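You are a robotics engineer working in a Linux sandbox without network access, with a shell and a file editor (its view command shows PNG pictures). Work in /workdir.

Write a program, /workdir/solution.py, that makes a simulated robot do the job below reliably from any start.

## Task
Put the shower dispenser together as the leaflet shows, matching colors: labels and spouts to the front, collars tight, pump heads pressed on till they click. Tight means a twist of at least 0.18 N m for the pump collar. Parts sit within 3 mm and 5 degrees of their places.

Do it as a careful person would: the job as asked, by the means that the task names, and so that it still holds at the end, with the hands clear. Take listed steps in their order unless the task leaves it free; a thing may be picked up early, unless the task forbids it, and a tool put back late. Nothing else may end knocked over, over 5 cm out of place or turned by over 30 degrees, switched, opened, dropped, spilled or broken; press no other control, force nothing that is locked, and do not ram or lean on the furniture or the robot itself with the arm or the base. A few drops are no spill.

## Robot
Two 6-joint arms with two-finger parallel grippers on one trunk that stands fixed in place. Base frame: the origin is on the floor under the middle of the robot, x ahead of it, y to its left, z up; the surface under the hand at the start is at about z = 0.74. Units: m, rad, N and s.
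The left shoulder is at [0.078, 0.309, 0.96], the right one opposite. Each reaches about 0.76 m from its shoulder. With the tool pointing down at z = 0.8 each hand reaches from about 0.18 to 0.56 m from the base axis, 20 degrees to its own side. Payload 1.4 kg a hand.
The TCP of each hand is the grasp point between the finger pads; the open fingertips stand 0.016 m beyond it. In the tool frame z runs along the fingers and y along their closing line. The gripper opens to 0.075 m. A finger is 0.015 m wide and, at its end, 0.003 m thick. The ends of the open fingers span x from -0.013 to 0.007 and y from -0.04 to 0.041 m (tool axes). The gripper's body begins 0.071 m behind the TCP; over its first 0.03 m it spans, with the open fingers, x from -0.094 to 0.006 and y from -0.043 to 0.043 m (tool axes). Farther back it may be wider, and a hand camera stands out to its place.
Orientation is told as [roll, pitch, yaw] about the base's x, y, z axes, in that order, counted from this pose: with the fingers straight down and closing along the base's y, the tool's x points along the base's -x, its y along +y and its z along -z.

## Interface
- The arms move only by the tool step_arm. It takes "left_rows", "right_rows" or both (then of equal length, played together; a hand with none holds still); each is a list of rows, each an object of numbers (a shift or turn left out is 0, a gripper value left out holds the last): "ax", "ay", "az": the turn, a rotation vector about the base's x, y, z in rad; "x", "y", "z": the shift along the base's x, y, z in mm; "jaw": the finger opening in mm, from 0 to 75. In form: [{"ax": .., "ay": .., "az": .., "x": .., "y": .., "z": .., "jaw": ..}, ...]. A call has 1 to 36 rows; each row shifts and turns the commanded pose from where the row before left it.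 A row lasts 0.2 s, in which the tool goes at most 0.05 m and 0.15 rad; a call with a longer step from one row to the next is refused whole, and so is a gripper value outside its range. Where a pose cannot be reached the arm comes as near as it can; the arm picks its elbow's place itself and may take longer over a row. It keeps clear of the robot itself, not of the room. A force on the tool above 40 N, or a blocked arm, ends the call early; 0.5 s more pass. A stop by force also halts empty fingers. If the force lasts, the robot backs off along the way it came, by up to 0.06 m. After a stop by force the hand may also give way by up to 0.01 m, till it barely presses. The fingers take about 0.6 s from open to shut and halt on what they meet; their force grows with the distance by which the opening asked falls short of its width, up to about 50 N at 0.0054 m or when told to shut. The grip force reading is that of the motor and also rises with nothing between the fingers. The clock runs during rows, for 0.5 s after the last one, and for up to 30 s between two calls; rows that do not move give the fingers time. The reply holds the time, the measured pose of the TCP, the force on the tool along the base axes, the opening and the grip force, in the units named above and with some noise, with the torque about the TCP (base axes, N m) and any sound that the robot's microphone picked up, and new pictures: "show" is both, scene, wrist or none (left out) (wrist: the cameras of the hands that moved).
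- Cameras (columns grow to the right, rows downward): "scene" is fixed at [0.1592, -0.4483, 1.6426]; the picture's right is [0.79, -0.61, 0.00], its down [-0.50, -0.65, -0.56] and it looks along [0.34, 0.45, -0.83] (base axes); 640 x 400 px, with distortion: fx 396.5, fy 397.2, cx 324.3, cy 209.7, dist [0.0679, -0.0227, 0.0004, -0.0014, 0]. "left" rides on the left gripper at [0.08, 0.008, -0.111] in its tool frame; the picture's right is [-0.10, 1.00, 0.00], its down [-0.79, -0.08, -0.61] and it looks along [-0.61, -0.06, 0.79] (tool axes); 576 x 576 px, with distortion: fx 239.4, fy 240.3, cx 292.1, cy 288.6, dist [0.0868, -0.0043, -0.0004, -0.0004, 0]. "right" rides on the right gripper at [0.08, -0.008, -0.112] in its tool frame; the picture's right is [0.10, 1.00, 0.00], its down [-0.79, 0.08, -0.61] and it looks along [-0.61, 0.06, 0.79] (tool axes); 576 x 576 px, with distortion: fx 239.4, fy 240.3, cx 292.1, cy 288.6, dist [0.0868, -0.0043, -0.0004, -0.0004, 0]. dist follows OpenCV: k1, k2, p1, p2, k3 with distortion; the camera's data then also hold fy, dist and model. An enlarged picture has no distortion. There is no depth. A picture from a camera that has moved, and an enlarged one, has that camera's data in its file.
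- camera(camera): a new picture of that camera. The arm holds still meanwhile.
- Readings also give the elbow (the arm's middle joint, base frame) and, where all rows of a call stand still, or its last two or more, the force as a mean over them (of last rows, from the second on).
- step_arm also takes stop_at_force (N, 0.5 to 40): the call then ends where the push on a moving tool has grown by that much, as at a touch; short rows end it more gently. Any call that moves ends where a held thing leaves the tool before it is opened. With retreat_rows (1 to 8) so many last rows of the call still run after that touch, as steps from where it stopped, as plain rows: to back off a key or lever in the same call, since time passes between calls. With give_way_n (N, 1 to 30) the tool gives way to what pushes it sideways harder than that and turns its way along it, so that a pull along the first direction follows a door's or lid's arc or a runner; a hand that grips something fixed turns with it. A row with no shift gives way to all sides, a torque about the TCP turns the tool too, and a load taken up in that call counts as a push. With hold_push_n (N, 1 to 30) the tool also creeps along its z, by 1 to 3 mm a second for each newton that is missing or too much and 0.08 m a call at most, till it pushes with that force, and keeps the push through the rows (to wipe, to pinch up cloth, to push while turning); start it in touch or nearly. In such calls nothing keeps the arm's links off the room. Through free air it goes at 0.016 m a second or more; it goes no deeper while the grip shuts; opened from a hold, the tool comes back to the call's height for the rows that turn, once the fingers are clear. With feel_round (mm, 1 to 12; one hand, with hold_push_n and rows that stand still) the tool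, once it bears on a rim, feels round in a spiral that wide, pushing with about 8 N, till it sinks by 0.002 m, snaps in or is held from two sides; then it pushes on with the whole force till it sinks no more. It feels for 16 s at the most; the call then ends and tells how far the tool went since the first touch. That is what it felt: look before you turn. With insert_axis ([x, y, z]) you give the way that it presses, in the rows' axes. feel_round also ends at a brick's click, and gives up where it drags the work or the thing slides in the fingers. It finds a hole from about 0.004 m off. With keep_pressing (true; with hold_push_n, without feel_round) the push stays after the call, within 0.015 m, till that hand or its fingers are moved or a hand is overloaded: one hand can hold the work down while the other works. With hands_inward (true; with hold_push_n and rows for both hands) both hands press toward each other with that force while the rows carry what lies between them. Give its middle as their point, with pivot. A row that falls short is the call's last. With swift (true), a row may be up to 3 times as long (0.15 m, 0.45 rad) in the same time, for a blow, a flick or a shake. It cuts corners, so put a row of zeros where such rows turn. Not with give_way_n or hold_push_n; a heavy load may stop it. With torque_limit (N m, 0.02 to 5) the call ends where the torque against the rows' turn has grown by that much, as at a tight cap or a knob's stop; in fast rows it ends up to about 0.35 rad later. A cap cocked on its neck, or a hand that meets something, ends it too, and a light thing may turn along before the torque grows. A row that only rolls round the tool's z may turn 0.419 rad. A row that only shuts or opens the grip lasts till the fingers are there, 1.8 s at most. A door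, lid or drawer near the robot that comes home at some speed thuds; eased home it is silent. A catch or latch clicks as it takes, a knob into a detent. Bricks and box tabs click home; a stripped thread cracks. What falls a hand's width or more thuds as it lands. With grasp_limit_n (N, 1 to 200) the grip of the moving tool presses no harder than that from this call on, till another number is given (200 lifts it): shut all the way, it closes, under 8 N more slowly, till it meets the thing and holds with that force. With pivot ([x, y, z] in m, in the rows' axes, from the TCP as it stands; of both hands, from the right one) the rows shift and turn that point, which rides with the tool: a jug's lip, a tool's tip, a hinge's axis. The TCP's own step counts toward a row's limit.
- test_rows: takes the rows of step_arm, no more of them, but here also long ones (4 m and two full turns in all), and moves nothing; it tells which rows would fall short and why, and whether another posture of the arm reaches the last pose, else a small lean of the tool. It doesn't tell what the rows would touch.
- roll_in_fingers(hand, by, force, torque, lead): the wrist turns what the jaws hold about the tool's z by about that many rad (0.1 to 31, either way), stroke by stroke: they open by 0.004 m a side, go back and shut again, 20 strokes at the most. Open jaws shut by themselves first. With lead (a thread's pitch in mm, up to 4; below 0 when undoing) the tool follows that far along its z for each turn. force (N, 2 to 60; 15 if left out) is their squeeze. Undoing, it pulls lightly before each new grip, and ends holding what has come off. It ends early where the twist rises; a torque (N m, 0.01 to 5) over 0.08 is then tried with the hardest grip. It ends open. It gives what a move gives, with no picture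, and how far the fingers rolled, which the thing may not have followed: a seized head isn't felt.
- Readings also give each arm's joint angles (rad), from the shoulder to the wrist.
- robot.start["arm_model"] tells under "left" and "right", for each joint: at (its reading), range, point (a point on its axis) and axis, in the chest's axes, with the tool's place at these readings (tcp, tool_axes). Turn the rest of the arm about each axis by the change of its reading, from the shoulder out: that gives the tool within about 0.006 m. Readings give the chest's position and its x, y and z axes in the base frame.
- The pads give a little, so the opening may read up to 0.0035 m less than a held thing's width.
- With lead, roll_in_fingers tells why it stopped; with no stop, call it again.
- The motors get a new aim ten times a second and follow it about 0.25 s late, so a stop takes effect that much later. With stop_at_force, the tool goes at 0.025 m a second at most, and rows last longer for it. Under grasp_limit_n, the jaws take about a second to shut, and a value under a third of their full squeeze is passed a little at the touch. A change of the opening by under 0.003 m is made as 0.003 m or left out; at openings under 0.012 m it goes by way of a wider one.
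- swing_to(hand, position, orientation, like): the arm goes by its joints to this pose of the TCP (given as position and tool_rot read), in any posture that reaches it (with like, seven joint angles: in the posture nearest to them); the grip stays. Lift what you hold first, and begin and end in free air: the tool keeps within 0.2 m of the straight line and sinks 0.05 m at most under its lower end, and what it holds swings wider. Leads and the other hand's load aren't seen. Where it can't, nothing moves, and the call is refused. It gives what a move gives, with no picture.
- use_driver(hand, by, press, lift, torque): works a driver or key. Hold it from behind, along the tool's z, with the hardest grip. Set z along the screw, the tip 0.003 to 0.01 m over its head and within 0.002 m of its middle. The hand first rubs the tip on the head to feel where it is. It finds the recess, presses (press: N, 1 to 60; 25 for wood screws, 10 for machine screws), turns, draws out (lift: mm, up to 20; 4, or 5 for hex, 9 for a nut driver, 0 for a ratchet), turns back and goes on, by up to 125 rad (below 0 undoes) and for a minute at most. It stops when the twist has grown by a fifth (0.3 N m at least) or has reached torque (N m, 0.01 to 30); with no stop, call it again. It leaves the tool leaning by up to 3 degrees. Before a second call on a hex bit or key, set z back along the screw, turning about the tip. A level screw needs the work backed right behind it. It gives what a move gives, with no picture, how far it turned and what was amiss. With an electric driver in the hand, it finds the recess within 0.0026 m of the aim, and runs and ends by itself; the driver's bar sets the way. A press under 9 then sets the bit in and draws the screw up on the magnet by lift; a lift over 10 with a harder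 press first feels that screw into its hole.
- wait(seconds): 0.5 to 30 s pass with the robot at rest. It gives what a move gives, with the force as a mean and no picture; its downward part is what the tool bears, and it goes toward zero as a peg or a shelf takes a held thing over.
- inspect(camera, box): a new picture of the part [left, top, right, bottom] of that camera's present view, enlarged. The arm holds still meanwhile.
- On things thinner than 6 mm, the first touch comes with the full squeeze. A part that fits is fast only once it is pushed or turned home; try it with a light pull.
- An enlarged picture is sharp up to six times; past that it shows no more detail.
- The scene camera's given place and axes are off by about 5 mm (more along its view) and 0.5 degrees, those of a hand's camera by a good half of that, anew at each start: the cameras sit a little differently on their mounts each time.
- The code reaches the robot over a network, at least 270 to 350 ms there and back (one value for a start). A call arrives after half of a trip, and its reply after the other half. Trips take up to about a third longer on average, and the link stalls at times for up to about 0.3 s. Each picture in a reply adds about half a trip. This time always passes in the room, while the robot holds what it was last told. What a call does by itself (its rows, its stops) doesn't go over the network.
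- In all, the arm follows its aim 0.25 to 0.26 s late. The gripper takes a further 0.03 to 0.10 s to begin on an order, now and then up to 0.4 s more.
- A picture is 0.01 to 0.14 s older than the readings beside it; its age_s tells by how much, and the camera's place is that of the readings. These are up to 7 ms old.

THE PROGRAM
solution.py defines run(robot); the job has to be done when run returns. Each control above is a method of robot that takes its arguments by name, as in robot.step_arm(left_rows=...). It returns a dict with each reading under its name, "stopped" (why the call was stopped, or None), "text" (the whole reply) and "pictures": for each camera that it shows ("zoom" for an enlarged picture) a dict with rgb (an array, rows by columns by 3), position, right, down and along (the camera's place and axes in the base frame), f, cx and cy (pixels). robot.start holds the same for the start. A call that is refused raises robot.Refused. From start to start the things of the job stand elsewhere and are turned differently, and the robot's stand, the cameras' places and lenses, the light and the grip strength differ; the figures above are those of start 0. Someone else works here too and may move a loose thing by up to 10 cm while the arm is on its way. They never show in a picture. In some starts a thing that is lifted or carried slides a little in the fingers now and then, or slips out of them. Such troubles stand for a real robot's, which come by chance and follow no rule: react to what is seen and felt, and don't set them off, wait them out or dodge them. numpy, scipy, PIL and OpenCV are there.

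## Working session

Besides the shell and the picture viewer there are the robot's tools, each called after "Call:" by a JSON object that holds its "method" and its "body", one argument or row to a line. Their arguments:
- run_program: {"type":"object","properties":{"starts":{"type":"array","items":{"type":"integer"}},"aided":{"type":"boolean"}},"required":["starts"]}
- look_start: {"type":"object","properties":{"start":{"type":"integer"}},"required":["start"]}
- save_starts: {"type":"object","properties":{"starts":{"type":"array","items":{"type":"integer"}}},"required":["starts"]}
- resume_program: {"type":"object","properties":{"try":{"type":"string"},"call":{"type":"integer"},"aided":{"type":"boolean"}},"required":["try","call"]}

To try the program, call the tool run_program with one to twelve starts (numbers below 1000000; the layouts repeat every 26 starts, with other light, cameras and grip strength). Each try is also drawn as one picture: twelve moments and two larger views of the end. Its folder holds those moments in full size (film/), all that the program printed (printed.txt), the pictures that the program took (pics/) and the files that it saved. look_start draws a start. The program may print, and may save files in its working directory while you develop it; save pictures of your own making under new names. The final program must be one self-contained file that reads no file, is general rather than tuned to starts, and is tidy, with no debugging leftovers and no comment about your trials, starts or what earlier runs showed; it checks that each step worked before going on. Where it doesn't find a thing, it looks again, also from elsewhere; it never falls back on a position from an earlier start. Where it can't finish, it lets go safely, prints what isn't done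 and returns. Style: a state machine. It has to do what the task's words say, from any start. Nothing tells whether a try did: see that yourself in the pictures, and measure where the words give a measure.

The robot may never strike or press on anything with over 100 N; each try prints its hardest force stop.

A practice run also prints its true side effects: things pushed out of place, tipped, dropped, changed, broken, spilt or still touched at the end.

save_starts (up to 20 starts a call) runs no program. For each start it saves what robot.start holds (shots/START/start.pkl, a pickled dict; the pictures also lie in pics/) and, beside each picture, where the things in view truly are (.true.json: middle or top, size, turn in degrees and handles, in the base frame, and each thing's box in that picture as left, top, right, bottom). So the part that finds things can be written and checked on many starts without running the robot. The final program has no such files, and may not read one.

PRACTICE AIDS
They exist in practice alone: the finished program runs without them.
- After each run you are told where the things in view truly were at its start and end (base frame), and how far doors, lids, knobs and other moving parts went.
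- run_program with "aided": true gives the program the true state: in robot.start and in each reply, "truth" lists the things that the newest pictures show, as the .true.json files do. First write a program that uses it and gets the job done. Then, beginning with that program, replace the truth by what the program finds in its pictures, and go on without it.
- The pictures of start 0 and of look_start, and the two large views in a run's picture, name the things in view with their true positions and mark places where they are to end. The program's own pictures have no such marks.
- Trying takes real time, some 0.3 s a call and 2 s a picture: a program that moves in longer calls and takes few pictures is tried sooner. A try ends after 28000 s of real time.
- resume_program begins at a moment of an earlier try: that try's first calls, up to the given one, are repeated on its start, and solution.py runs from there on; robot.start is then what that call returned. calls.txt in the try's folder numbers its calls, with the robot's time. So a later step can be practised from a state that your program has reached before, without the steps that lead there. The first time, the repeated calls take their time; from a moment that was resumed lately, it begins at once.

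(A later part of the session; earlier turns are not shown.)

```bash
cd /workdir; cat src/h_planner.py; cat dev/harness.py; cat solution.py
```

```text
# ------------------------------------------------------------------------------------------------------ planning

FINGER_ROOM, RELEASE_ROOM = 9 * MM, 5 * MM
TIPS_OVER = 28 * MM
VIEW_TILT = 13 * DEG
STROKE_STEP = 7.5 * DEG


def resample(corners, parts):
    """Cuts a path at evenly spaced places, where each of its legs counts as so many parts."""
    total = np.r_[0, np.cumsum(parts)]
    places = np.linspace(0, total[-1], int(np.ceil(total[-1])) + 1)
    return np.stack([np.interp(places, total, column) for column in np.transpose(corners)], 1)


def opening(width, room):
    return min(OPEN, width + 2 * room)


def from_above(tools):
    """Which tool poses don't point up and have a closing line that is about level."""
    return (tools[:, Z, Z] < 0.1) & (np.abs(tools[:, Z, Y]) < 0.4)


@dataclass
class Move:
    """An arm's way to take a thing to a pose: the grip is the tool's pose in the thing's frame."""
    arm: Arm
    grip: np.ndarray
    width: float
    target: np.ndarray
    final: bool
    worth: float


class Planner:
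    """Chooses grips, places and ways that the arms can reach and that keep them clear of everything."""

    def __init__(self, world):
        self.world = world

    def gaps(self, points, radii, *but):
        """How far balls are from the table and from the things that stand on it."""
        world = self.world
        bodies = [(thing.pose, thing.shape) for thing in world.known(*but) if not world.carried(thing)] + [PLATFORM]
        if world.rack.known or world.holder.known:
            bodies += [(world.board @ T, shape) for T, shape in (LEAFLET, TRAY)]
        gap = points[..., Z] - world.ground(points, 0.01)
        for T, shape in bodies:
            local = apply(inverse(T), points)
            near = length(local - shape.centre) < shape.radius + radii + 0.05
            gap[near] = np.minimum(gap[near], shape.distance(local[near]))
        return gap - radii

    def body(self, arm, q):
        """Balls that fill an arm and what it holds."""
        points, radii = arm.balls(q, arm.jaw)
        if arm.held is None:
            return points, radii
        load = apply(arm.tools(q) @ arm.held.local, arm.held.shape.points)
        return np.concatenate([points, load], -2), np.r_[radii, np.full(load.shape[-2], 2 * MM)]

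    def apart(self, arm, q, other_q=None):
        """How far an arm is from the other one."""
        other = self.world.other(arm)
        (a, ra), (b, rb) = self.body(arm, q), self.body(other, other.q if other_q is None else other_q)
        a, b = a[..., TIPS - 2:, None, :], b.reshape(-1, len(rb), 3)[:, TIPS - 2:].reshape(-1, 3)
        rb = np.resize(rb[TIPS - 2:], len(b))
        return (length(a - b) - ra[TIPS - 2:, None] - rb).min((-1, -2))

    def room(self, arm, q):
        return np.minimum(self.gaps(*self.body(arm, q)).min(-1), self.apart(arm, q) - 0.02)

    def raised(self, arm, q, height, inward):
        """Joint angles that have the tool higher and nearer to the shoulder, leaning as it may."""
        q = q.copy()
        step = np.array([-inward * np.cos(q[0]), -inward * np.sin(q[0]), height]) / 5
        for _ in range(5):
            frames = chain(arm.base.pose, q)
            twists = joint_twists(frames)[:, 1:4]
            J = np.vstack([twists[:3] + np.cross(twists[3:].T, frames[-1, :3, 3]).T, 0.06 * twists[3:]])
            q[1:4] += np.linalg.solve(J.T @ J + 0.001 * np.eye(3), J.T @ np.r_[step, 0, 0, 0])
            q[1:4] = np.clip(q, LOWEST + 0.1, HIGHEST - 0.1)[1:4]
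        return q

    def route(self, arm, goal):
        """The corners of a free way to some joint angles, or None."""
        best = (-4 * MM, None)
        ends = self.room(arm, np.array([arm.q, goal]))
        for inward, height in [(0, 0)] + [(i, h) for i in (0, 0.07, 0.15) for h in (0.04, 0.08, 0.13, 0.19, 0.26)]:
            top = min(arm.pose[Z, 3], arm.tools(goal)[Z, 3]) + height
            corners = np.array([arm.q] + [self.raised(arm, q, max(top - arm.tools(q)[Z, 3], 0.3 * height), inward)
                                          for q in (arm.q, goal) if height] + [goal])
            q = resample(corners, np.abs(np.diff(corners, axis=0)) @ [35, 35, 30, 15, 12, 7] + 0.01)
            gone = np.r_[0, np.cumsum(length(np.diff(arm.tools(q)[:, :3, 3], axis=0)))]
            need = np.minimum(0.035, np.minimum(ends[0] + 0.3 * gone, ends[1] + 0.3 * (gone[-1] - gone)) - 2 * MM)
            room = self.room(arm, q)
            if (room >= need).all():
                return corners
            best = max(best, (np.min(room - np.minimum(need, 0.012)), corners), key=lambda way: way[0])
        return best[1]

    def viewpoint(self, arm, points, heading, elevation, distance, busy=None):
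        """Joint angles from which an arm's camera sees some points, as nearly as can be from the given direction and
        distance. With busy, the arm keeps clear of the other one at these joint angles, the last of them not hiding
        the points."""
        target = points.mean(0)
        a, e, d = (v.ravel() for v in np.meshgrid(np.arange(-120, 121, 10) * DEG, np.arange(16, 75, 8) * DEG,
                                                  (0.26, 0.32, 0.38, 0.44, 0.5)))
        places = target - leaning(a, np.pi / 2 - e)[:, :3, Z] * d[:, None]
        q = arm.joints(shift(*places.T) @ leaning(a, np.pi / 2 - e - VIEW_TILT) @ shift(*-arm.eye[:3, 3]))
        cost = (a - heading) ** 2 + 4 * (e - elevation) ** 2 + 60 * (d - distance) ** 2 + 0.2 * q[:, 4] ** 2
        q, cost = np.vstack([q, arm.q]), np.r_[cost + 0.3, self.view_cost(arm, target, heading, elevation, distance)]
        order = [k for k in np.argsort(cost) if arm.margin(q[k]) > 6 * DEG][:150]
        q, cost = q[order], cost[order]
        balls, radii = self.body(arm, q)
        free = (self.gaps(balls, radii).min(-1) > 0.04) & (np.abs(balls[..., Y]).max(-1) < 0.56)
        if busy is not None:
            free &= self.apart(arm, q, busy) > 0.06
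        q, cost = q[free][:40], cost[free][:40]
        cameras = arm.tools(q) @ arm.eye
        triangles = np.vstack([apply(thing.pose, thing.shape.triangles) for thing in self.world.known()
                               if thing.shape.distance(apply(inverse(thing.pose), points)).min() > 0.004]
                              + [np.zeros((0, 3, 3))])
        for k, view in enumerate(inverse(cameras)):
            lost = hidden(apply(view, points), apply(view, triangles))
            if busy is not None:
                centres, radii = self.world.other(arm).balls(busy[-1], 0.03)
                rays, centres = apply(view, points), apply(view, centres)
                nearest = np.clip(rays @ centres.T / length(rays)[:, None] ** 2, 0, 1)[..., None] * rays[:, None]
                lost |= (length(nearest - centres) < radii)[:, TIPS:].any(1)
            cost[k] += 5 * lost.mean()
        return q[np.argmin(cost)] if len(q) else None

    @staticmethod
    def view_cost(arm, target, heading, elevation, distance):
        """How far the view that an arm has now is from a wanted one."""
        sight, P = target - arm.camera.pose[:3, 3], apply(inverse(arm.camera.pose), target[None])[0]
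        if not (abs(P[X]) < 0.4 * P[Z] and -0.65 * P[Z] < P[Y] < -0.35 * P[Z]):
            return np.inf
        return ((np.arctan2(sight[Y], sight[X]) - heading) ** 2 + 4 * (np.arcsin(-unit(sight)[Z]) - elevation) ** 2
                + 60 * (length(sight) - distance) ** 2)

    def rate(self, arm, thing, tools, widths, room, rise):
        """How good tool poses on a thing are, with the way up from them; minus infinity where they are of no use."""
        shape, tools = tools.shape[:-2], tools.reshape(-1, 4, 4)
        widths, worth = np.broadcast_to(widths, shape).ravel(), np.full(len(tools), -np.inf)
        fit = np.nonzero(from_above(tools))[0]
        q = arm.joints(shift(z=np.array([0.0, 0.3, 0.65, 1.0]) * rise) @ tools[fit, None])
        margin = arm.margin(q).min(1)
        fit, q, margin = (a[margin > 2.5 * DEG] for a in (fit, q, margin))
        for width in np.unique(widths[fit]):
            k = widths[fit] == width
            gap = self.gaps(*arm.balls(q[k], opening(width, room)), thing).min(1)
            tips, rest = gap[:, :TIPS].min(1), gap[:, TIPS:].min(1)
            value = (ramp(margin[k], 0, 14 * DEG) ** 0.5 + ramp(rest, 0, 0.015) ** 0.5 + 0.5 * ramp(tips, -0.004, 0.004)
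                     + 0.5 * -tools[fit[k], Z, Z] - 0.25 * q[k, 0, 4] ** 2 - 2 * tools[fit[k], Z, Y] ** 2
                     - np.maximum(tools[fit[k], Z, X] - 0.1, 0))
            worth[fit[k]] = np.where((rest > 2.5 * MM) & (tips > -4 * MM), value, -np.inf)
        return worth.reshape(shape)

    def takes(self, arm, thing, poses, chosen=slice(None)):
        """How good each grip is to pick a thing up at each of some poses."""
        kind = thing.kind
        return kind.merits[chosen] + self.rate(arm, thing, poses[:, None] @ kind.grips[chosen], kind.widths[chosen],
                                               FINGER_ROOM, kind.lift)

    def gives(self, arm, thing, poses, grips, widths, rise):
        """For each grip, how good it is to put a thing down at each of some poses."""
        return self.rate(arm, thing, poses[:, None] @ grips, widths, RELEASE_ROOM, max(rise, 0.03))

    def stroke(self, collar, pads, width):
        """The arm, and its grips about a point one after the other, that turn a seated collar farthest clockwise."""
        best = (-np.inf, None, None)
        for arm in self.world.arms:
            toward = pads - arm.base.pose[:3, 3]
            headings = np.arctan2(toward[Y], toward[X]) - np.arange(-22, 23) * STROKE_STEP
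            for lean in np.arange(0, 71, 5) * DEG:
                turns = leaning(headings, lean) @ shift(z=-PAD)
                worth = self.rate(arm, collar, shift(*pads) @ turns, width, RELEASE_ROOM, 0.04)
                for first, last in np.nonzero(np.diff(np.r_[0, worth > 1.2, 0]))[0].reshape(-1, 2):
                    value = (last - first) * STROKE_STEP - lean
                    best = max(best, (value, arm, turns[first:last]), key=lambda way: way[0])
        return best[1:]

    def free_places(self, thing, rest):
        """Poses of a thing at rest on free parts of the mat, a few places with many yaws each."""
        world = self.world
        x, y = (a.ravel() for a in np.meshgrid(np.arange(-0.12, 0.11, 0.02), np.arange(-0.34, 0.35, 0.02)))
        spots = apply(world.board, np.c_[x, y, np.full(x.size, 0.012)])
        room = np.minimum(self.gaps(spots + [0, 0, 0.1], 0.0, thing), 0.09)
        for other in world.known(thing):
            room = np.minimum(room, other.shape.distance(apply(inverse(other.pose), spots)))
        rolls = rest.pose @ turn(Z, np.array(ALL_ROUND if thing.kind.round else SQUARE) * DEG)
        lie = rolls[np.argmax((rolls[:, Z, :3] @ thing.pose[Z, :3]).round(6))]
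        turned = turn(Z, np.arange(0, 360, 20) * DEG) @ shift(*-apply(lie, thing.shape.centre[None])[0, :2]) @ lie
        poses = []
        for _ in range(7):
            spot = spots[np.argmax(room)]
            room = np.where(length(spots - spot) < 0.075, -1, room)
            there = shift(*spot[:2], MAT) @ turned
            points = apply(there, thing.shape.points)
            on_mat = (world.ground(points, 0.005) == MAT).all(1)
            points[..., Z] = np.maximum(points[..., Z], MAT + 0.014)
            poses += list(there[on_mat & (self.gaps(points, 0.0, thing).min(1) > 0.0135)])
        return np.array(poses).reshape(-1, 4, 4)

    def options(self, thing):
        """For each arm that can take a thing as it is: the grips, their widths and their worth."""
        for arm in self.world.arms:
            if arm.held is thing:
                return [(arm, inverse(thing.local)[None], np.array([arm.width]), np.zeros(1))]
        found = []
        for arm in self.world.arms:
            worth = self.takes(arm, thing, thing.pose[None])[0]
            best = np.argsort(-worth)[:min(160, np.isfinite(worth).sum())]
            found += [(arm, thing.kind.grips[best], thing.kind.widths[best], worth[best])] if len(best) else []
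        return found

    def best_move(self, thing, options, poses, bonus, rise, final):
        moves = []
        for arm, grips, widths, worth in options:
            total = self.gives(arm, thing, poses, grips, widths, rise) + worth + bonus[:, None]
            if np.isfinite(total).any():
                i, j = np.unravel_index(np.argmax(total), total.shape)
                moves.append(Move(arm, grips[j], widths[j], poses[i], final, total[i, j]))
        return max(moves, key=lambda move: move.worth, default=None)

    def onward(self, thing, poses, goals, rise):
        """For poses on the way that differ only in place and yaw, the worth of the best move from each to a goal."""
        kind, best = thing.kind, np.full(len(poses), -np.inf)
        if not (len(poses) and len(goals)):
            return best
        able = np.nonzero(from_above(poses[0] @ kind.grips))[0]
        for arm in self.world.arms:
            worth = self.gives(arm, thing, goals, kind.grips[able], kind.widths[able], rise).max(0)
            chosen = np.argsort(-worth - kind.merits[able])[:min(60, np.isfinite(worth).sum())]
            if len(chosen):
                best = np.maximum(best, (self.takes(arm, thing, poses, able[chosen]) + worth[chosen]).max(1))
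        return best

    def move(self, thing, goal, straight=True):
        """The next move of a thing towards its goal: straight there, or to where it can be taken anew."""
        kind, options = thing.kind, self.options(thing)
        goals = goal @ shift(z=kind.drop) @ turn(Z, np.array(kind.yaws) * DEG)
        move = self.best_move(thing, options, goals, np.zeros(len(goals)), kind.entry, True) if straight else None
        if move or not options:
            return move
        upright = self.free_places(thing, kind.rests[0])
        handy = np.max([np.sort(self.takes(arm, thing, upright, kind.usual), 1)[:, -6] for arm in self.world.arms], 0)
        onward = np.maximum(self.onward(thing, upright, goals, kind.entry), handy - 6 + upright[:, X, X])
        move = self.best_move(thing, options, upright, onward, 0.0, False)
        if move or len(kind.rests) < 2:
            return move
        flat = self.free_places(thing, kind.rests[1])
        return self.best_move(thing, options, flat, self.onward(thing, flat, upright[::3], 0.0), 0.0, False)


"""development wrapper: recording, checkpoints, logging"""
import sys,os,pickle,time,io,traceback
sys.path.insert(0,'/workdir/dev')
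import main as M
from main import *
from rec import Rec
np.set_printoptions(precision=2,suppress=True,linewidth=200)
SHARED={k:v for k,v in vars(M).items() if isinstance(v,Kind)}
SHARED.update({k+'.shape':v.shape for k,v in list(SHARED.items())})
class P(pickle.Pickler):
    def persistent_id(s,o):
        if isinstance(o,Rec) or type(o).__name__=='Mock': return 'robot'
        if isinstance(o,(Kind,Shape)):
            for k,v in SHARED.items():
                if v is o: return k
class U(pickle.Unpickler):
    robot=None
    def persistent_load(s,k): return s.robot if k=='robot' else SHARED[k]
def dumps(o):
    f=io.BytesIO();P(f).dump(o);return f.getvalue()
def loads(b,robot=None):
    u=U(io.BytesIO(b));u.robot=robot;return u.load()
def entries(path):
    with open(path,'rb') as f:
        while True:
            try: yield pickle.load(f)
            except (EOFError,pickle.UnpicklingError): return
class Log:
    def __init__(s,robot): s.robot=robot;s.f=open('log.txt','w');s.ck=open('ck.pkl','wb');s.ov=open('ov.pkl','wb');s.t=0
    def __call__(s,*a):
        s.t=s.robot.last.get('time_s',s.t);print('%d %.0f'%(s.robot.n,s.t),*a,file=s.f,flush=True)
def instrument(job,robot):
    log=Log(robot);job_world=job.world
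    watch0,search0,settle0,pic0=World.match,World.search,Driver.settle,Driver.picture
    def match(w,picture,thing):
        m=watch0(w,picture,thing);d=twist_of(inverse(inverse(picture.camera.pose)@thing.pose)@m.T)
        c=motion(d)[:3]@np.r_[thing.shape.centre,1]-thing.shape.centre
        log('   see',picture.n,thing.name,'%.2f/%d d=%.1f %.1fdeg'%(m.support,m.points,length(c)*1e3,np.degrees(length(d[3:]))))
        pickle.dump((picture.n,thing.name,m.T,m.support,{t.name:inverse(picture.camera.pose)@t.pose for t in w.known()},[(inverse(picture.camera.pose)@a.pose,a.width) for a in w.arms]),log.ov);log.ov.flush()
        return m
    def search(w,picture,thing,*a):
        r=search0(w,picture,thing,*a);log('   search',thing.name,r,thing.centre.round(3) if r else '');return r
    miss0=Job.miss
    def miss(j):
        r=miss0(j);l='  miss %.1f h %.1f %s'%(r[0]*1e3,r[1]*1e3,(inverse(j.place(r[1]))@j.step.thing.pose)[:2,3]*1e3)
        if l!=getattr(log,'lastmiss',0): log(l)
        log.lastmiss=l;return r
    def settle(d,arm,tool,point,tol,**k):
        n=robot.n;settle0(d,arm,tool,point,tol,**k);log('  settle %d calls'%(robot.n-n),((arm.pose-tool)@np.r_[point,1])[:3]*1e3)
    follow0=Driver.follow
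    def follow(d,arm,path,jaw=None,pause=0):
        q=arm.q;follow0(d,arm,path,jaw,pause)
        if pause: log('  nudge',np.degrees(path[-1]-q),'err',np.degrees(arm.q-path[-1]),'lead',np.degrees(arm.command-arm.link))
    Driver.follow=follow
    def picture(d,*a,**k):
        p=pic0(d,*a,**k);p.n=robot.n;return p
    Driver.picture=picture
    doubt0=World.doubt
    def doubt(w,t): log('   doubt');doubt0(w,t)
    World.doubt=doubt
    Job.miss=miss
    World.match,World.search,Driver.settle=match,search,settle
    return log
def start(robot,resume=None):
    robot=Rec(robot)
    if resume:
        run,n=resume;e=[e for e in entries(f'/workdir/runs/{run}/ck.pkl') if e[0]==n][-1]
        job=loads(e[2],robot);robot.n=n;state=getattr(job,e[1])
    else: job=Job(robot);state=job.survey
    return robot,job,state,instrument(job,robot)
def checkpoint(job,robot,log,name):
    keep=job.driver.reply;job.driver.reply={k:v for k,v in keep.items() if k!='pictures'}
    pickle.dump((robot.n,name,dumps(job)),log.ck);log.ck.flush();job.driver.reply=keep
    s,m=job.step,job.move
    log('==',name,s.thing.name if s else '',('%s lean %.0f head %.0f %s'%(m.arm.name,np.degrees(np.arccos(-m.arm.pose[2,2])),np.degrees(np.arctan2(-m.arm.pose[0,1],m.arm.pose[1,1])),'' if m.final else 'STAGE')) if m else '','cpu %.0f'%time.process_time())
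KEYS={'holder':'holder','trough':'trough','yoke':'yoke','teal bottle':'shampoo','purple bottle':'conditioner','orange bottle':'body wash','teal head':'teal pump','purple head':'purple pump','orange head':'orange pump','pump':'dip tube','collar':'collar'}
def truth_of(robot,thing):
    key=KEYS.get(thing.name) or KEYS.get(thing.name.split()[0]);c=[t for t in robot.last.get('truth',[]) if key in t['name']]
    t=min(c,key=lambda t:length(np.array(t['centre'])-thing.centre)) if c else None
    return t and (t['centre'],t['yaw'],t['tilt'])
def status(job,robot,log,arm,tag):
    r=job.driver.reply;h=arm.name;extra=[l for l in r['text'].split('\n') if not l.startswith(('left','right','chest','time_s'))]
    log(tag,'z %.1f'%(arm.pose[2,3]*1e3),'lead',np.degrees(arm.command-arm.link),'F',r.get(h+'_mean force') or r[h+'_contact_force'],'T',r[h+'_torque'],'w %.1f g %.0f'%(arm.width*1e3,r[h+'_grasp_force']),truth_of(robot,job.step.thing),r['stopped'],extra,{k:v for k,v in r.items() if not k.startswith(('left','right','chest','time_s','text','pictures','truth','stopped','real','cpu'))})
def loop(robot,job,state,log,most=40,stop=None):
    while state:
        checkpoint(job,robot,log,state.__name__);name=state.__name__
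        if stop and stop(job,state): break
        try:
            state=state()
            if name=='verify' and job.step.done:
                s=job.step;D=inverse(s.nearest_goal)@s.thing.pose;log('DONE',s.thing.name,(D[:3,3]*1e3).round(1),np.degrees(rotvec(D)).round(1),truth_of(robot,s.thing))
        except (Trouble,robot.Refused) as t:
            print(robot.n,name,str(t)[:150]);log('TROUBLE',t);state=job.recover
            if job.troubles>=most: break
import sys,os;sys.path.insert(0,'/workdir/dev')
from harness import *
def run(robot):
    robot,job,state,log=start(robot,('016_start30',211))
    d,arm,th=job.driver,job.move.arm,job.step.thing
    def tr(): log([(t['name'],t['centre'],t['yaw'],t['tilt']) for t in robot.last['truth'] if t['centre'][2]>.84 or 'holder' in t['name']])
    job.watch_joint()
    for a in (6,12,20,10,0):
        d.glide(arm,job.place(0)@turn(Z,a*DEG)@inverse(th.local));job.miss();status(job,robot,log,arm,f'turn {a}');tr()
    for h in (.005,.012):
        d.glide(arm,job.target(h));job.miss();status(job,robot,log,arm,f'pull {h}');tr()
    d.glide(arm,job.target(0));tr()
```

```bash
cd /workdir; cat dev/mock.py; cat dev/rec.py
```

```text
"""offline stand-in for the robot: kinematic arms with friction, truth-fed vision"""
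import sys;sys.path.insert(0,'/workdir/dev')
from harness import *
import copy
ST=pickle.load(open('/workdir/shots/0/start.pkl','rb'))
class Mock:
    Refused=RuntimeError
    def __init__(s,seed,board=None,lie=None):
        s.r=r=np.random.default_rng(seed);s.t=0.;s.n=0;s.hits={};s.pics=0
        bx,by=board or [(.548,-.02),(.498,-.02),(.448,.13),(.498,.03),(.498,.08),(.448,-.02),(.398,.03),(.398,.13),(.448,.08),(.548,.03)][seed%10]
        B=shift(bx,by,MAT);s.B=B;U=r.uniform;P={}
        P['holder']=B@shift(.045);P['rack']=B@shift(.11,-.26);P['yoke']=B@shift(-.095,-.255,.012)
        for k in range(3):
            P[f'pump {k+1}']=P['rack']@shift(0,.05-.05*k,.011);P[f'collar {k+1}']=B@shift(.005+U(-.02,.02),-.19-.065*k+U(-.012,.012))
        s.shape={t.name:t.shape for t in World(ST).things};s.kind={t.name:t.kind for t in World(ST).things}
        def put(n,f,gap=.008):
            for _ in range(500):
                T=f();pts=apply(T,s.shape[n].points)
                if all(s.shape[m].distance(apply(inverse(Q),pts)).min()>gap and s.shape[n].distance(apply(inverse(T)@Q,s.shape[m].points)).min()>gap for m,Q in P.items()): break
            P[n]=T
        put('trough',lambda:B@shift(U(-.135,-.06),U(-.04,.06))@turn(Z,r.normal(0,.35)))
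        for c,y in zip(COLOURS,(.316,.17,.245)): put(c+' head',lambda:B@shift(U(-.125,-.07),y+U(-.04,.02))@turn(Z,U(0,7)))
        lie=r.random()<.4 if lie is None else lie;lc=COLOURS[r.integers(3)]
        for c in COLOURS:
            if lie and c==lc: put(c+' bottle',lambda:shift(min(bx+U(.16,.21),.715),by+U(.27,.34),TABLE+.026)@turn(Z,U(-.3,.7))@turn(Y,np.pi/2)@turn(Z,r.integers(4)*np.pi/2))
            else: put(c+' bottle',lambda:B@shift(U(-.04,.135),U(.16,.33))@turn(Z,U(0,7)),.02)
        s.P=P;s.on={'pump 1':'rack','pump 2':'rack','pump 3':'rack'};s.A={}
        w=World(ST)
        for a in w.arms:
            s.A[a.name]=dict(mount=a.mount,base=a.mount@motion(r.normal(0,1,6)*spread(4,.3)),off=r.normal(0,1,6)*np.array([.6,.6,.6,2.2,2,2.2])*DEG,q=a.link.copy(),cmd=chain(a.mount,a.link)[-1],jaw=.075,width=.075,held=None,eye=a.eye,cam=a.eye@motion(r.normal(0,1,6)*spread(2,.2)),side=a.side)
        s.start=dict(ST);s.last={};s.turns={}
    def tool(s,h): a=s.A[h];return chain(a['base'],a['q']+a['off'])[-1]
    def reply(s,stopped=None):
        d=dict(stopped=stopped,text='',time_s=s.t,pictures={})
        for h,a in s.A.items():
            T=chain(a['mount'],a['q'])[-1];d[h+'_position']=T[:3,3];d[h+'_tool_rot']=Rotation.from_matrix((T@inverse(DOWN))[:3,:3]).as_euler('xyz');d[h+'_gripper_width']=a['width'];d[h+'_torque']=[0,0,.5];d[h+'_grasp_force']=0;d[h+'_contact_force']=[0,0,0]
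        s.last=d;return d
    def hit(s,k,v):
        if v<-.001: s.hits[k]=min(s.hits.get(k,(0,0)),(round(v*1e3),s.n))
    def step_arm(s,**kw):
        s.n+=1;h='left' if 'left_rows' in kw else 'right';a=s.A[h];rows=kw[h+'_rows'];assert 1<=len(rows)<=36
        s.t+=.2*len(rows)+.85
        for row in rows:
            v=np.array([row.get(k,0) for k in 'xyz'])*MM;w=np.array([row.get(k,0) for k in('ax','ay','az')]);assert length(v)<=.05 and length(w)<=.15,(v,w)
            a['cmd']=pose(Rotation.from_rotvec(w).as_matrix()@a['cmd'][:3,:3],a['cmd'][:3,3]+v);c=joints_for(a['mount'],a['cmd'])
            k=s.r.uniform(.8,1.2,6);a['q']=np.clip(a['q'],c-k*np.array([.3,.75,.45,.7,.55,.5])*DEG,c+k*np.array([.3,.8,.8,.5,.5,.4])*DEG)
            T=s.tool(h)
            if a['held']: s.P[a['held'][0]]=T@a['held'][1]
            if 'jaw' in row: s.set_jaw(h,row['jaw']*MM)
            b=hand_balls(a['width'],a['side']);pts=apply(T,b[:,:3]);s.hit((h,'table'),(pts[:,Z]-b[:,3]-TABLE).min())
            for n,Q in s.P.items():
                if a['held'] and a['held'][0]==n: continue
                d=(s.shape[n].distance(apply(inverse(Q),pts))-b[:,3])
                s.hit((h,n),(d[FINGERS:] if n=='trough' else d[TIPS:]).min())
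        return s.reply()
    def set_jaw(s,h,jaw):
        a=s.A[h];T=s.tool(h);pad=apply(T,np.array([[0,0,PAD]]))[0];a['jaw']=jaw
        if a['held']:
            if jaw>a['held'][2]: s.drop(a['held'][0]);a['held']=None;a['width']=jaw
            return
        best=None
        for n,Q in s.P.items():
            k=s.kind[n]
            if k.holds:
                d=length(apply(Q@k.grips,np.array([[0,0,PAD]]))[:,0]-pad);i=np.argmin(d)
                if d[i]<.011 and jaw<k.widths[i]<a['width'] and (best is None or k.widths[i]>best[2]): best=d[i],n,k.widths[i],apply(inverse(T)@Q@k.grips[i],np.array([[0,0,PAD]]))[0]
        if best and best[1].startswith('collar') and best[1] in s.on:
            n=best[1];a['width']=.031;s.t+=.8;s.turns[n]=s.turns.get(n,0)+1;s.P[n]=s.P[s.on[n]]@shift(z=max(117,123-s.turns[n])*MM)
        elif best:
            _,n,w,p=best;a['held']=(n,shift(y=-p[Y])@inverse(T)@s.P[n],w);a['width']=w-.001;s.on.pop(n,0);s.t+=.4
        else: a['width']=jaw
    def drop(s,n):
        Q=s.P[n];H=s.P['holder'];k=s.kind[n];bottles=[c+' bottle' for c in COLOURS if c+' bottle' in s.on]
        seats={id(TROUGH):[('holder',H@shift(-.03335,0,.008))],id(YOKE):[('holder',H@shift(.0255,0,.1143))],id(BOTTLE):[('holder',H@shift(.0255,y*MM,.008)) for y in SOCKETS]}.get(id(k)) or [(b,s.P[b]@shift(z={id(PUMP):PUMP_SEAT,id(COLLAR):COLLAR_SEAT+6,id(HEAD):HEAD_SEAT}[id(k)]*MM)) for b in bottles]
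        for on,G in seats:
            D=inverse(G)@Q
            if length(D[:2,3])<.006 and D[Z,3]<.03:
                yaw=np.arctan2(D[Y,X],D[X,X]);s.P[n]=G@turn(Z,yaw if k in(PUMP,COLLAR,HEAD) else np.round(yaw/np.pi*2)*np.pi/2);s.on[n]=on;return
        if Q[Z,Z]>.7: s.P[n]=shift(*Q[:2,3],MAT)@turn(Z,np.arctan2(Q[Y,X],Q[X,X]))
        else:
            G=shift(*Q[:2,3],MAT+.026)@turn(Z,np.arctan2(Q[Y,Z],Q[X,Z]))@turn(Y,np.pi/2);D=inverse(G)@Q;s.P[n]=G@turn(Z,np.round(np.arctan2(D[Y,X],D[X,X])/np.pi*2)*np.pi/2)
    def swing_to(s,hand,position,orientation):
        s.n+=1;s.A[hand]['cmd']=pose(Rotation.from_euler('xyz',orientation).as_matrix(),position)@DOWN;s.t+=1.5;return s.reply()
    def wait(s,seconds): s.n+=1;s.t+=seconds+.35;return s.reply()
    def camera(s,camera,box=None):
        s.n+=1;s.t+=.5;s.pics+=1;a=s.A[camera];C=chain(a['mount'],a['q'])[-1]@a['eye'];raw=dict(ST['pictures'][camera],position=C[:3,3],right=C[:3,0],down=C[:3,1],along=C[:3,2],true=s.tool(camera)@a['cam'],hand=camera)
        if box:
            assert min(box)>=0 and max(box)<=576;k=576/(box[2]-box[0]);raw.update(f=raw['f']*k,fy=raw['f']*k,cx=(raw['cx']-box[0])*k,cy=(raw['cy']-box[1])*k,dist=None)
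        return dict(pictures={'zoom' if box else camera:raw})
    inspect=camera
def patch(m):
    def init(p,raw,camera):
        Lens.__init__(p,raw);p.camera=camera;u,_,vt=np.linalg.svd(np.c_[raw['right'],raw['down'],raw['along']]);p.read=pose(u@vt,raw['position']);p.true=raw.get('true');p.hand=raw.get('hand')
    Picture.__init__=init
    def twins(t): return [n for n in m.P if m.kind[n] is t.kind and (t.kind in(PUMP,COLLAR) or n==t.name)]
    def nearest(t,n,view,T):
        yaws={id(BOTTLE):4,id(TROUGH):2,id(YOKE):2,id(RACK):2,id(PUMP):360,id(COLLAR):360}.get(id(t.kind),1);S=view@m.P[n]@turn(Z,np.arange(yaws)*2*np.pi/yaws)
        return S[np.argmax((S[:,:3,:3]*T[:3,:3]).sum((1,2)))]
    def measure(w,p,t,S,T):
        pts,normal,rim=outline(p,t.shape,S,w.blockers(p.camera,t),most=60)
        if len(pts)<6: return Match(T)
        Pp=apply(S,pts);uv=p.project(Pp);g=np.stack([((p.project(Pp+1e-5*a)-uv)*normal).sum(1) for a in S[:3,:3].T],1)/1e-5;J=np.c_[g,np.cross(pts,g)]
        k=25/len(pts)/(.12+(p.f[0]/np.median(Pp[:,Z])*.2*MM)**2);return Match(S,J.T@J*k,J.T@m.r.normal(0,1,len(pts))*k**.5*.7,.7,len(pts)*4)
    def match(w,p,t):
        m.t+=.15;T,J=w.belief.relative(p.camera,t);view=inverse(p.true);S=min((nearest(t,n,view,T) for n in twins(t)),key=lambda S:length((S-T)[:3,3]))
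        d=twist_of(inverse(T)@S);C=J@w.belief.cov@J.T+np.diag(spread(1.5,1)**2);mm=measure(w,p,t,S,T)
        if d@np.linalg.solve(C,d)>45: return Match(T,points=measure(w,p,t,T,T).points,support=.1)
        return mm
    def search(w,p,t,middle,radius):
        m.t+=.5;view=inverse(p.true)
        for n in twins(t):
            S=view@m.P[n];T=p.camera.pose@S;c=apply(T,t.shape.centre[None])
            if t.kind is BOTTLE: k=turn(Z,m.r.integers(4)*np.pi/2);S=S@k;T=T@k
            if length((c[0]-middle)[:2])>radius or c[0,Z]>.86 or any(o.shape.distance(apply(inverse(o.pose),c))[0]<.004 for o in w.known(t)): continue
            mm=measure(w,p,t,S,S)
            if mm.points<40 or p.inside(p.project(apply(S,t.shape.points))).mean()<.75: continue
            Q=m.P[n]@(k if t.kind is BOTTLE else np.eye(4));G=pose(Q[:3,:3],[*T[:2,3],Q[Z,3]])
            t.restart(Room,G,t.kind.rests[0].sigma,t.shape.centre);t.known,t.label=True,np.zeros(4);w.belief.learn(p.camera,t,mm.T,mm.info,mm.pull);w.read_label(p,t);return True
        return False
    def mount(w,p,arm): w.belief.learn(arm.camera,arm,inverse(m.A[arm.name]['cam'])@motion(m.r.normal(0,1,6)*spread(.4,.1)),np.diag(spread(.5,.3)**-2))
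    def label(w,p,b):
        if b.kind is not BOTTLE: return
        T=inverse(p.camera.pose)@b.pose;S=inverse(p.true)@m.P[b.name]
        for k in range(4):
            F=T@turn(Z,k*np.pi/2);c=apply(F,np.array([[-.026,0,.07]]))
            if unit(c[0])@F[:3,X]>.2 and p.inside(p.project(c))[0] and not hidden(c,w.blockers(p.camera,b))[0]: b.label[k]+=1 if F[:3,X]@S[:3,X]>.7 else -1
    World.match,World.search,World.check_mount,World.read_label=match,search,mount,label
    World.read_dots=lambda w,p:np.eye(3)[::-1].copy()
def trial(seed,verbose=False,hook=None,**kw):
    m=Mock(seed,**kw);patch(m);job=Job(m);state=job.survey;t0=time.process_time();seq=[];troubles=[]
    while state and m.t<2500:
        if verbose: print(m.n,'%.0f'%m.t,state.__name__,job.step.thing.name if job.step else '',end=' | ')
        if state.__name__=='release': seq.append(job.step.thing.name.split()[-1 if job.step.thing.tint in COLOURS else 0][:2]+job.move.arm.name[0].upper()+'%.0f'%np.degrees(np.arccos(-job.move.arm.pose[2,2]))+('' if job.move.final else '*'))
        if hook: hook(m,job,state)
        try: state=state()
        except Trouble as t:
            troubles.append(f'{state.__name__}: {t}')
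            state=job.recover
            if len(troubles)>5: break
    ok=sum(n in m.on and m.on[n]!='rack' for n in m.P);lab=all((inverse(m.P['holder'])@m.P[c+' bottle'])[0,0]>.9 for c in COLOURS)
    print(seed,m.B[:2,3],'placed',ok,'' if lab else 'LABEL','t=%.0f cpu=%.0f pics=%d'%(m.t,time.process_time()-t0,m.pics),' '.join(seq),m.hits or '',troubles or '',list(m.turns.values()))
    return m,job
if __name__=='__main__':
    for s in range(int(sys.argv[1]),int(sys.argv[2])): trial(s,len(sys.argv)>3)
"""Development only: records every call and reply."""
import time, pickle, cv2, numpy as np
def pack(r):
    r = dict(r)
    ps = {}
    for k, p in (r.get('pictures') or {}).items():
        p = dict(p); p['png'] = cv2.imencode('.png', p.pop('rgb'), [cv2.IMWRITE_PNG_COMPRESSION, 1])[1]; ps[k] = p
    r['pictures'] = ps
    return r
def unpack(r):
    r = dict(r); ps = {}
    for k, p in r['pictures'].items():
        p = dict(p); p['rgb'] = cv2.imdecode(p.pop('png'), 1); ps[k] = p
    r['pictures'] = ps
    return r
class Rec:
    def __init__(self, robot, path='rec.pkl'):
        self._r = robot; self.Refused = robot.Refused; self.start = robot.start
        self._f = open(path, 'wb'); self.n = 0; self.tag = None; self.last = robot.start
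        self._put('start', {}, robot.start)
    def _put(self, name, kw, r):
        pickle.dump((self.n, name, kw, pack(r), self.tag), self._f); self._f.flush()
    def __getattr__(self, name):
        def call(**kw):
            self.n += 1
            t = time.time(); r = getattr(self._r, name)(**kw); r['real'] = time.time() - t; r['cpu'] = time.process_time()
            self._put(name, kw, r); self.last = r
            return r
        return call
def load(path):
    out = []
    with open(path, 'rb') as f:
        while True:
            try: out.append(pickle.load(f))
            except EOFError: return out
```

```bash
cd /workdir; ls runs; grep -v " see " runs/016_start30/log.txt | tail -40 | cut -c1-260
```

```text
002_start0
003_start7
004_start7
005_start7
006_start7
007_start10
007_start2
007_start4
007_start7
008_start7
009_start111
009_start137
009_start33
009_start59
009_start7
009_start85
011_start26
011_start27
011_start28
011_start29
011_start30
011_start31
011_start32
011_start34
011_start35
011_start36
011_start37
011_start38
012_start36
013_start30
013_start33
013_start36
014_start30
015_start30
016_start30
017_start30
205 329   miss 1.6 h 3.7 [-0.52 -1.51]
205 329 H 10 [-0.46  0.23 -0.86] z 933.0 lead [0.36 3.89 2.19 4.73 0.83 0.46] F [2.6, -0.6, 11.9] T [-0.05, -0.04, -0.06] w 23.4 g 40 ([0.551, 0.081, 0.925], -91.0, 0) None [] {}
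206 330   miss 1.0 h 2.0 [-0.96 -0.37]
206 330 H 12 [-0.47  0.24 -0.85] z 931.2 lead [0.49 6.26 1.44 7.35 1.2  0.18] F [1.3, -1.0, 13.5] T [-0.03, -0.04, -0.05] w 23.4 g 40 ([0.551, 0.081, 0.924], -91.0, 0) None [] {}
207 332   miss 1.7 h -2.8 [-1.7  -0.21]
207 332 H 13.5 [-0.48  0.24 -0.84] z 926.4 lead [ 0.43  6.8   0.81  8.9   0.82 -0.49] F [-0.1, -0.4, 15.3] T [-0.02, -0.05, 0.02] w 23.4 g 40 ([0.552, 0.081, 0.92], -92.0, 0) None ['heard: snap'] {'heard': 'snap'}
208 333 wait z 926.4 lead [ 0.42  6.85  0.72  8.94  0.83 -0.48] F [0.06, -0.27, 15.18] T [-0.01, -0.06, 0.04] w 23.4 g 40 ([0.552, 0.081, 0.92], -92.0, 0) None [] {}
209 334 swing z 928.9 lead [-0.28 -0.12  0.51  0.27  0.    0.  ] F [-5.7, 3.0, 0.2] T [0.0, -0.06, 0.05] w 23.4 g 40 ([0.553, 0.081, 0.92], -92.0, 0) None [] {}
209 334   miss 2.6 h -0.3 [2.12 1.55]
211 334    doubt
211 334   miss 0.3 h 0.0 [ 0.33 -0.  ]
211 334 == release purple head left lean 36 head -32  cpu 1
213 338 == verify purple head left lean 35 head -32  cpu 1
215 338    doubt
215 338 DONE purple head [ 0.2  0.1 -0. ] [-0.1 -0.7 -0.4] ([0.552, 0.081, 0.92], -92.0, 1)
215 338 == choose purple head left lean 35 head -32  cpu 2
```

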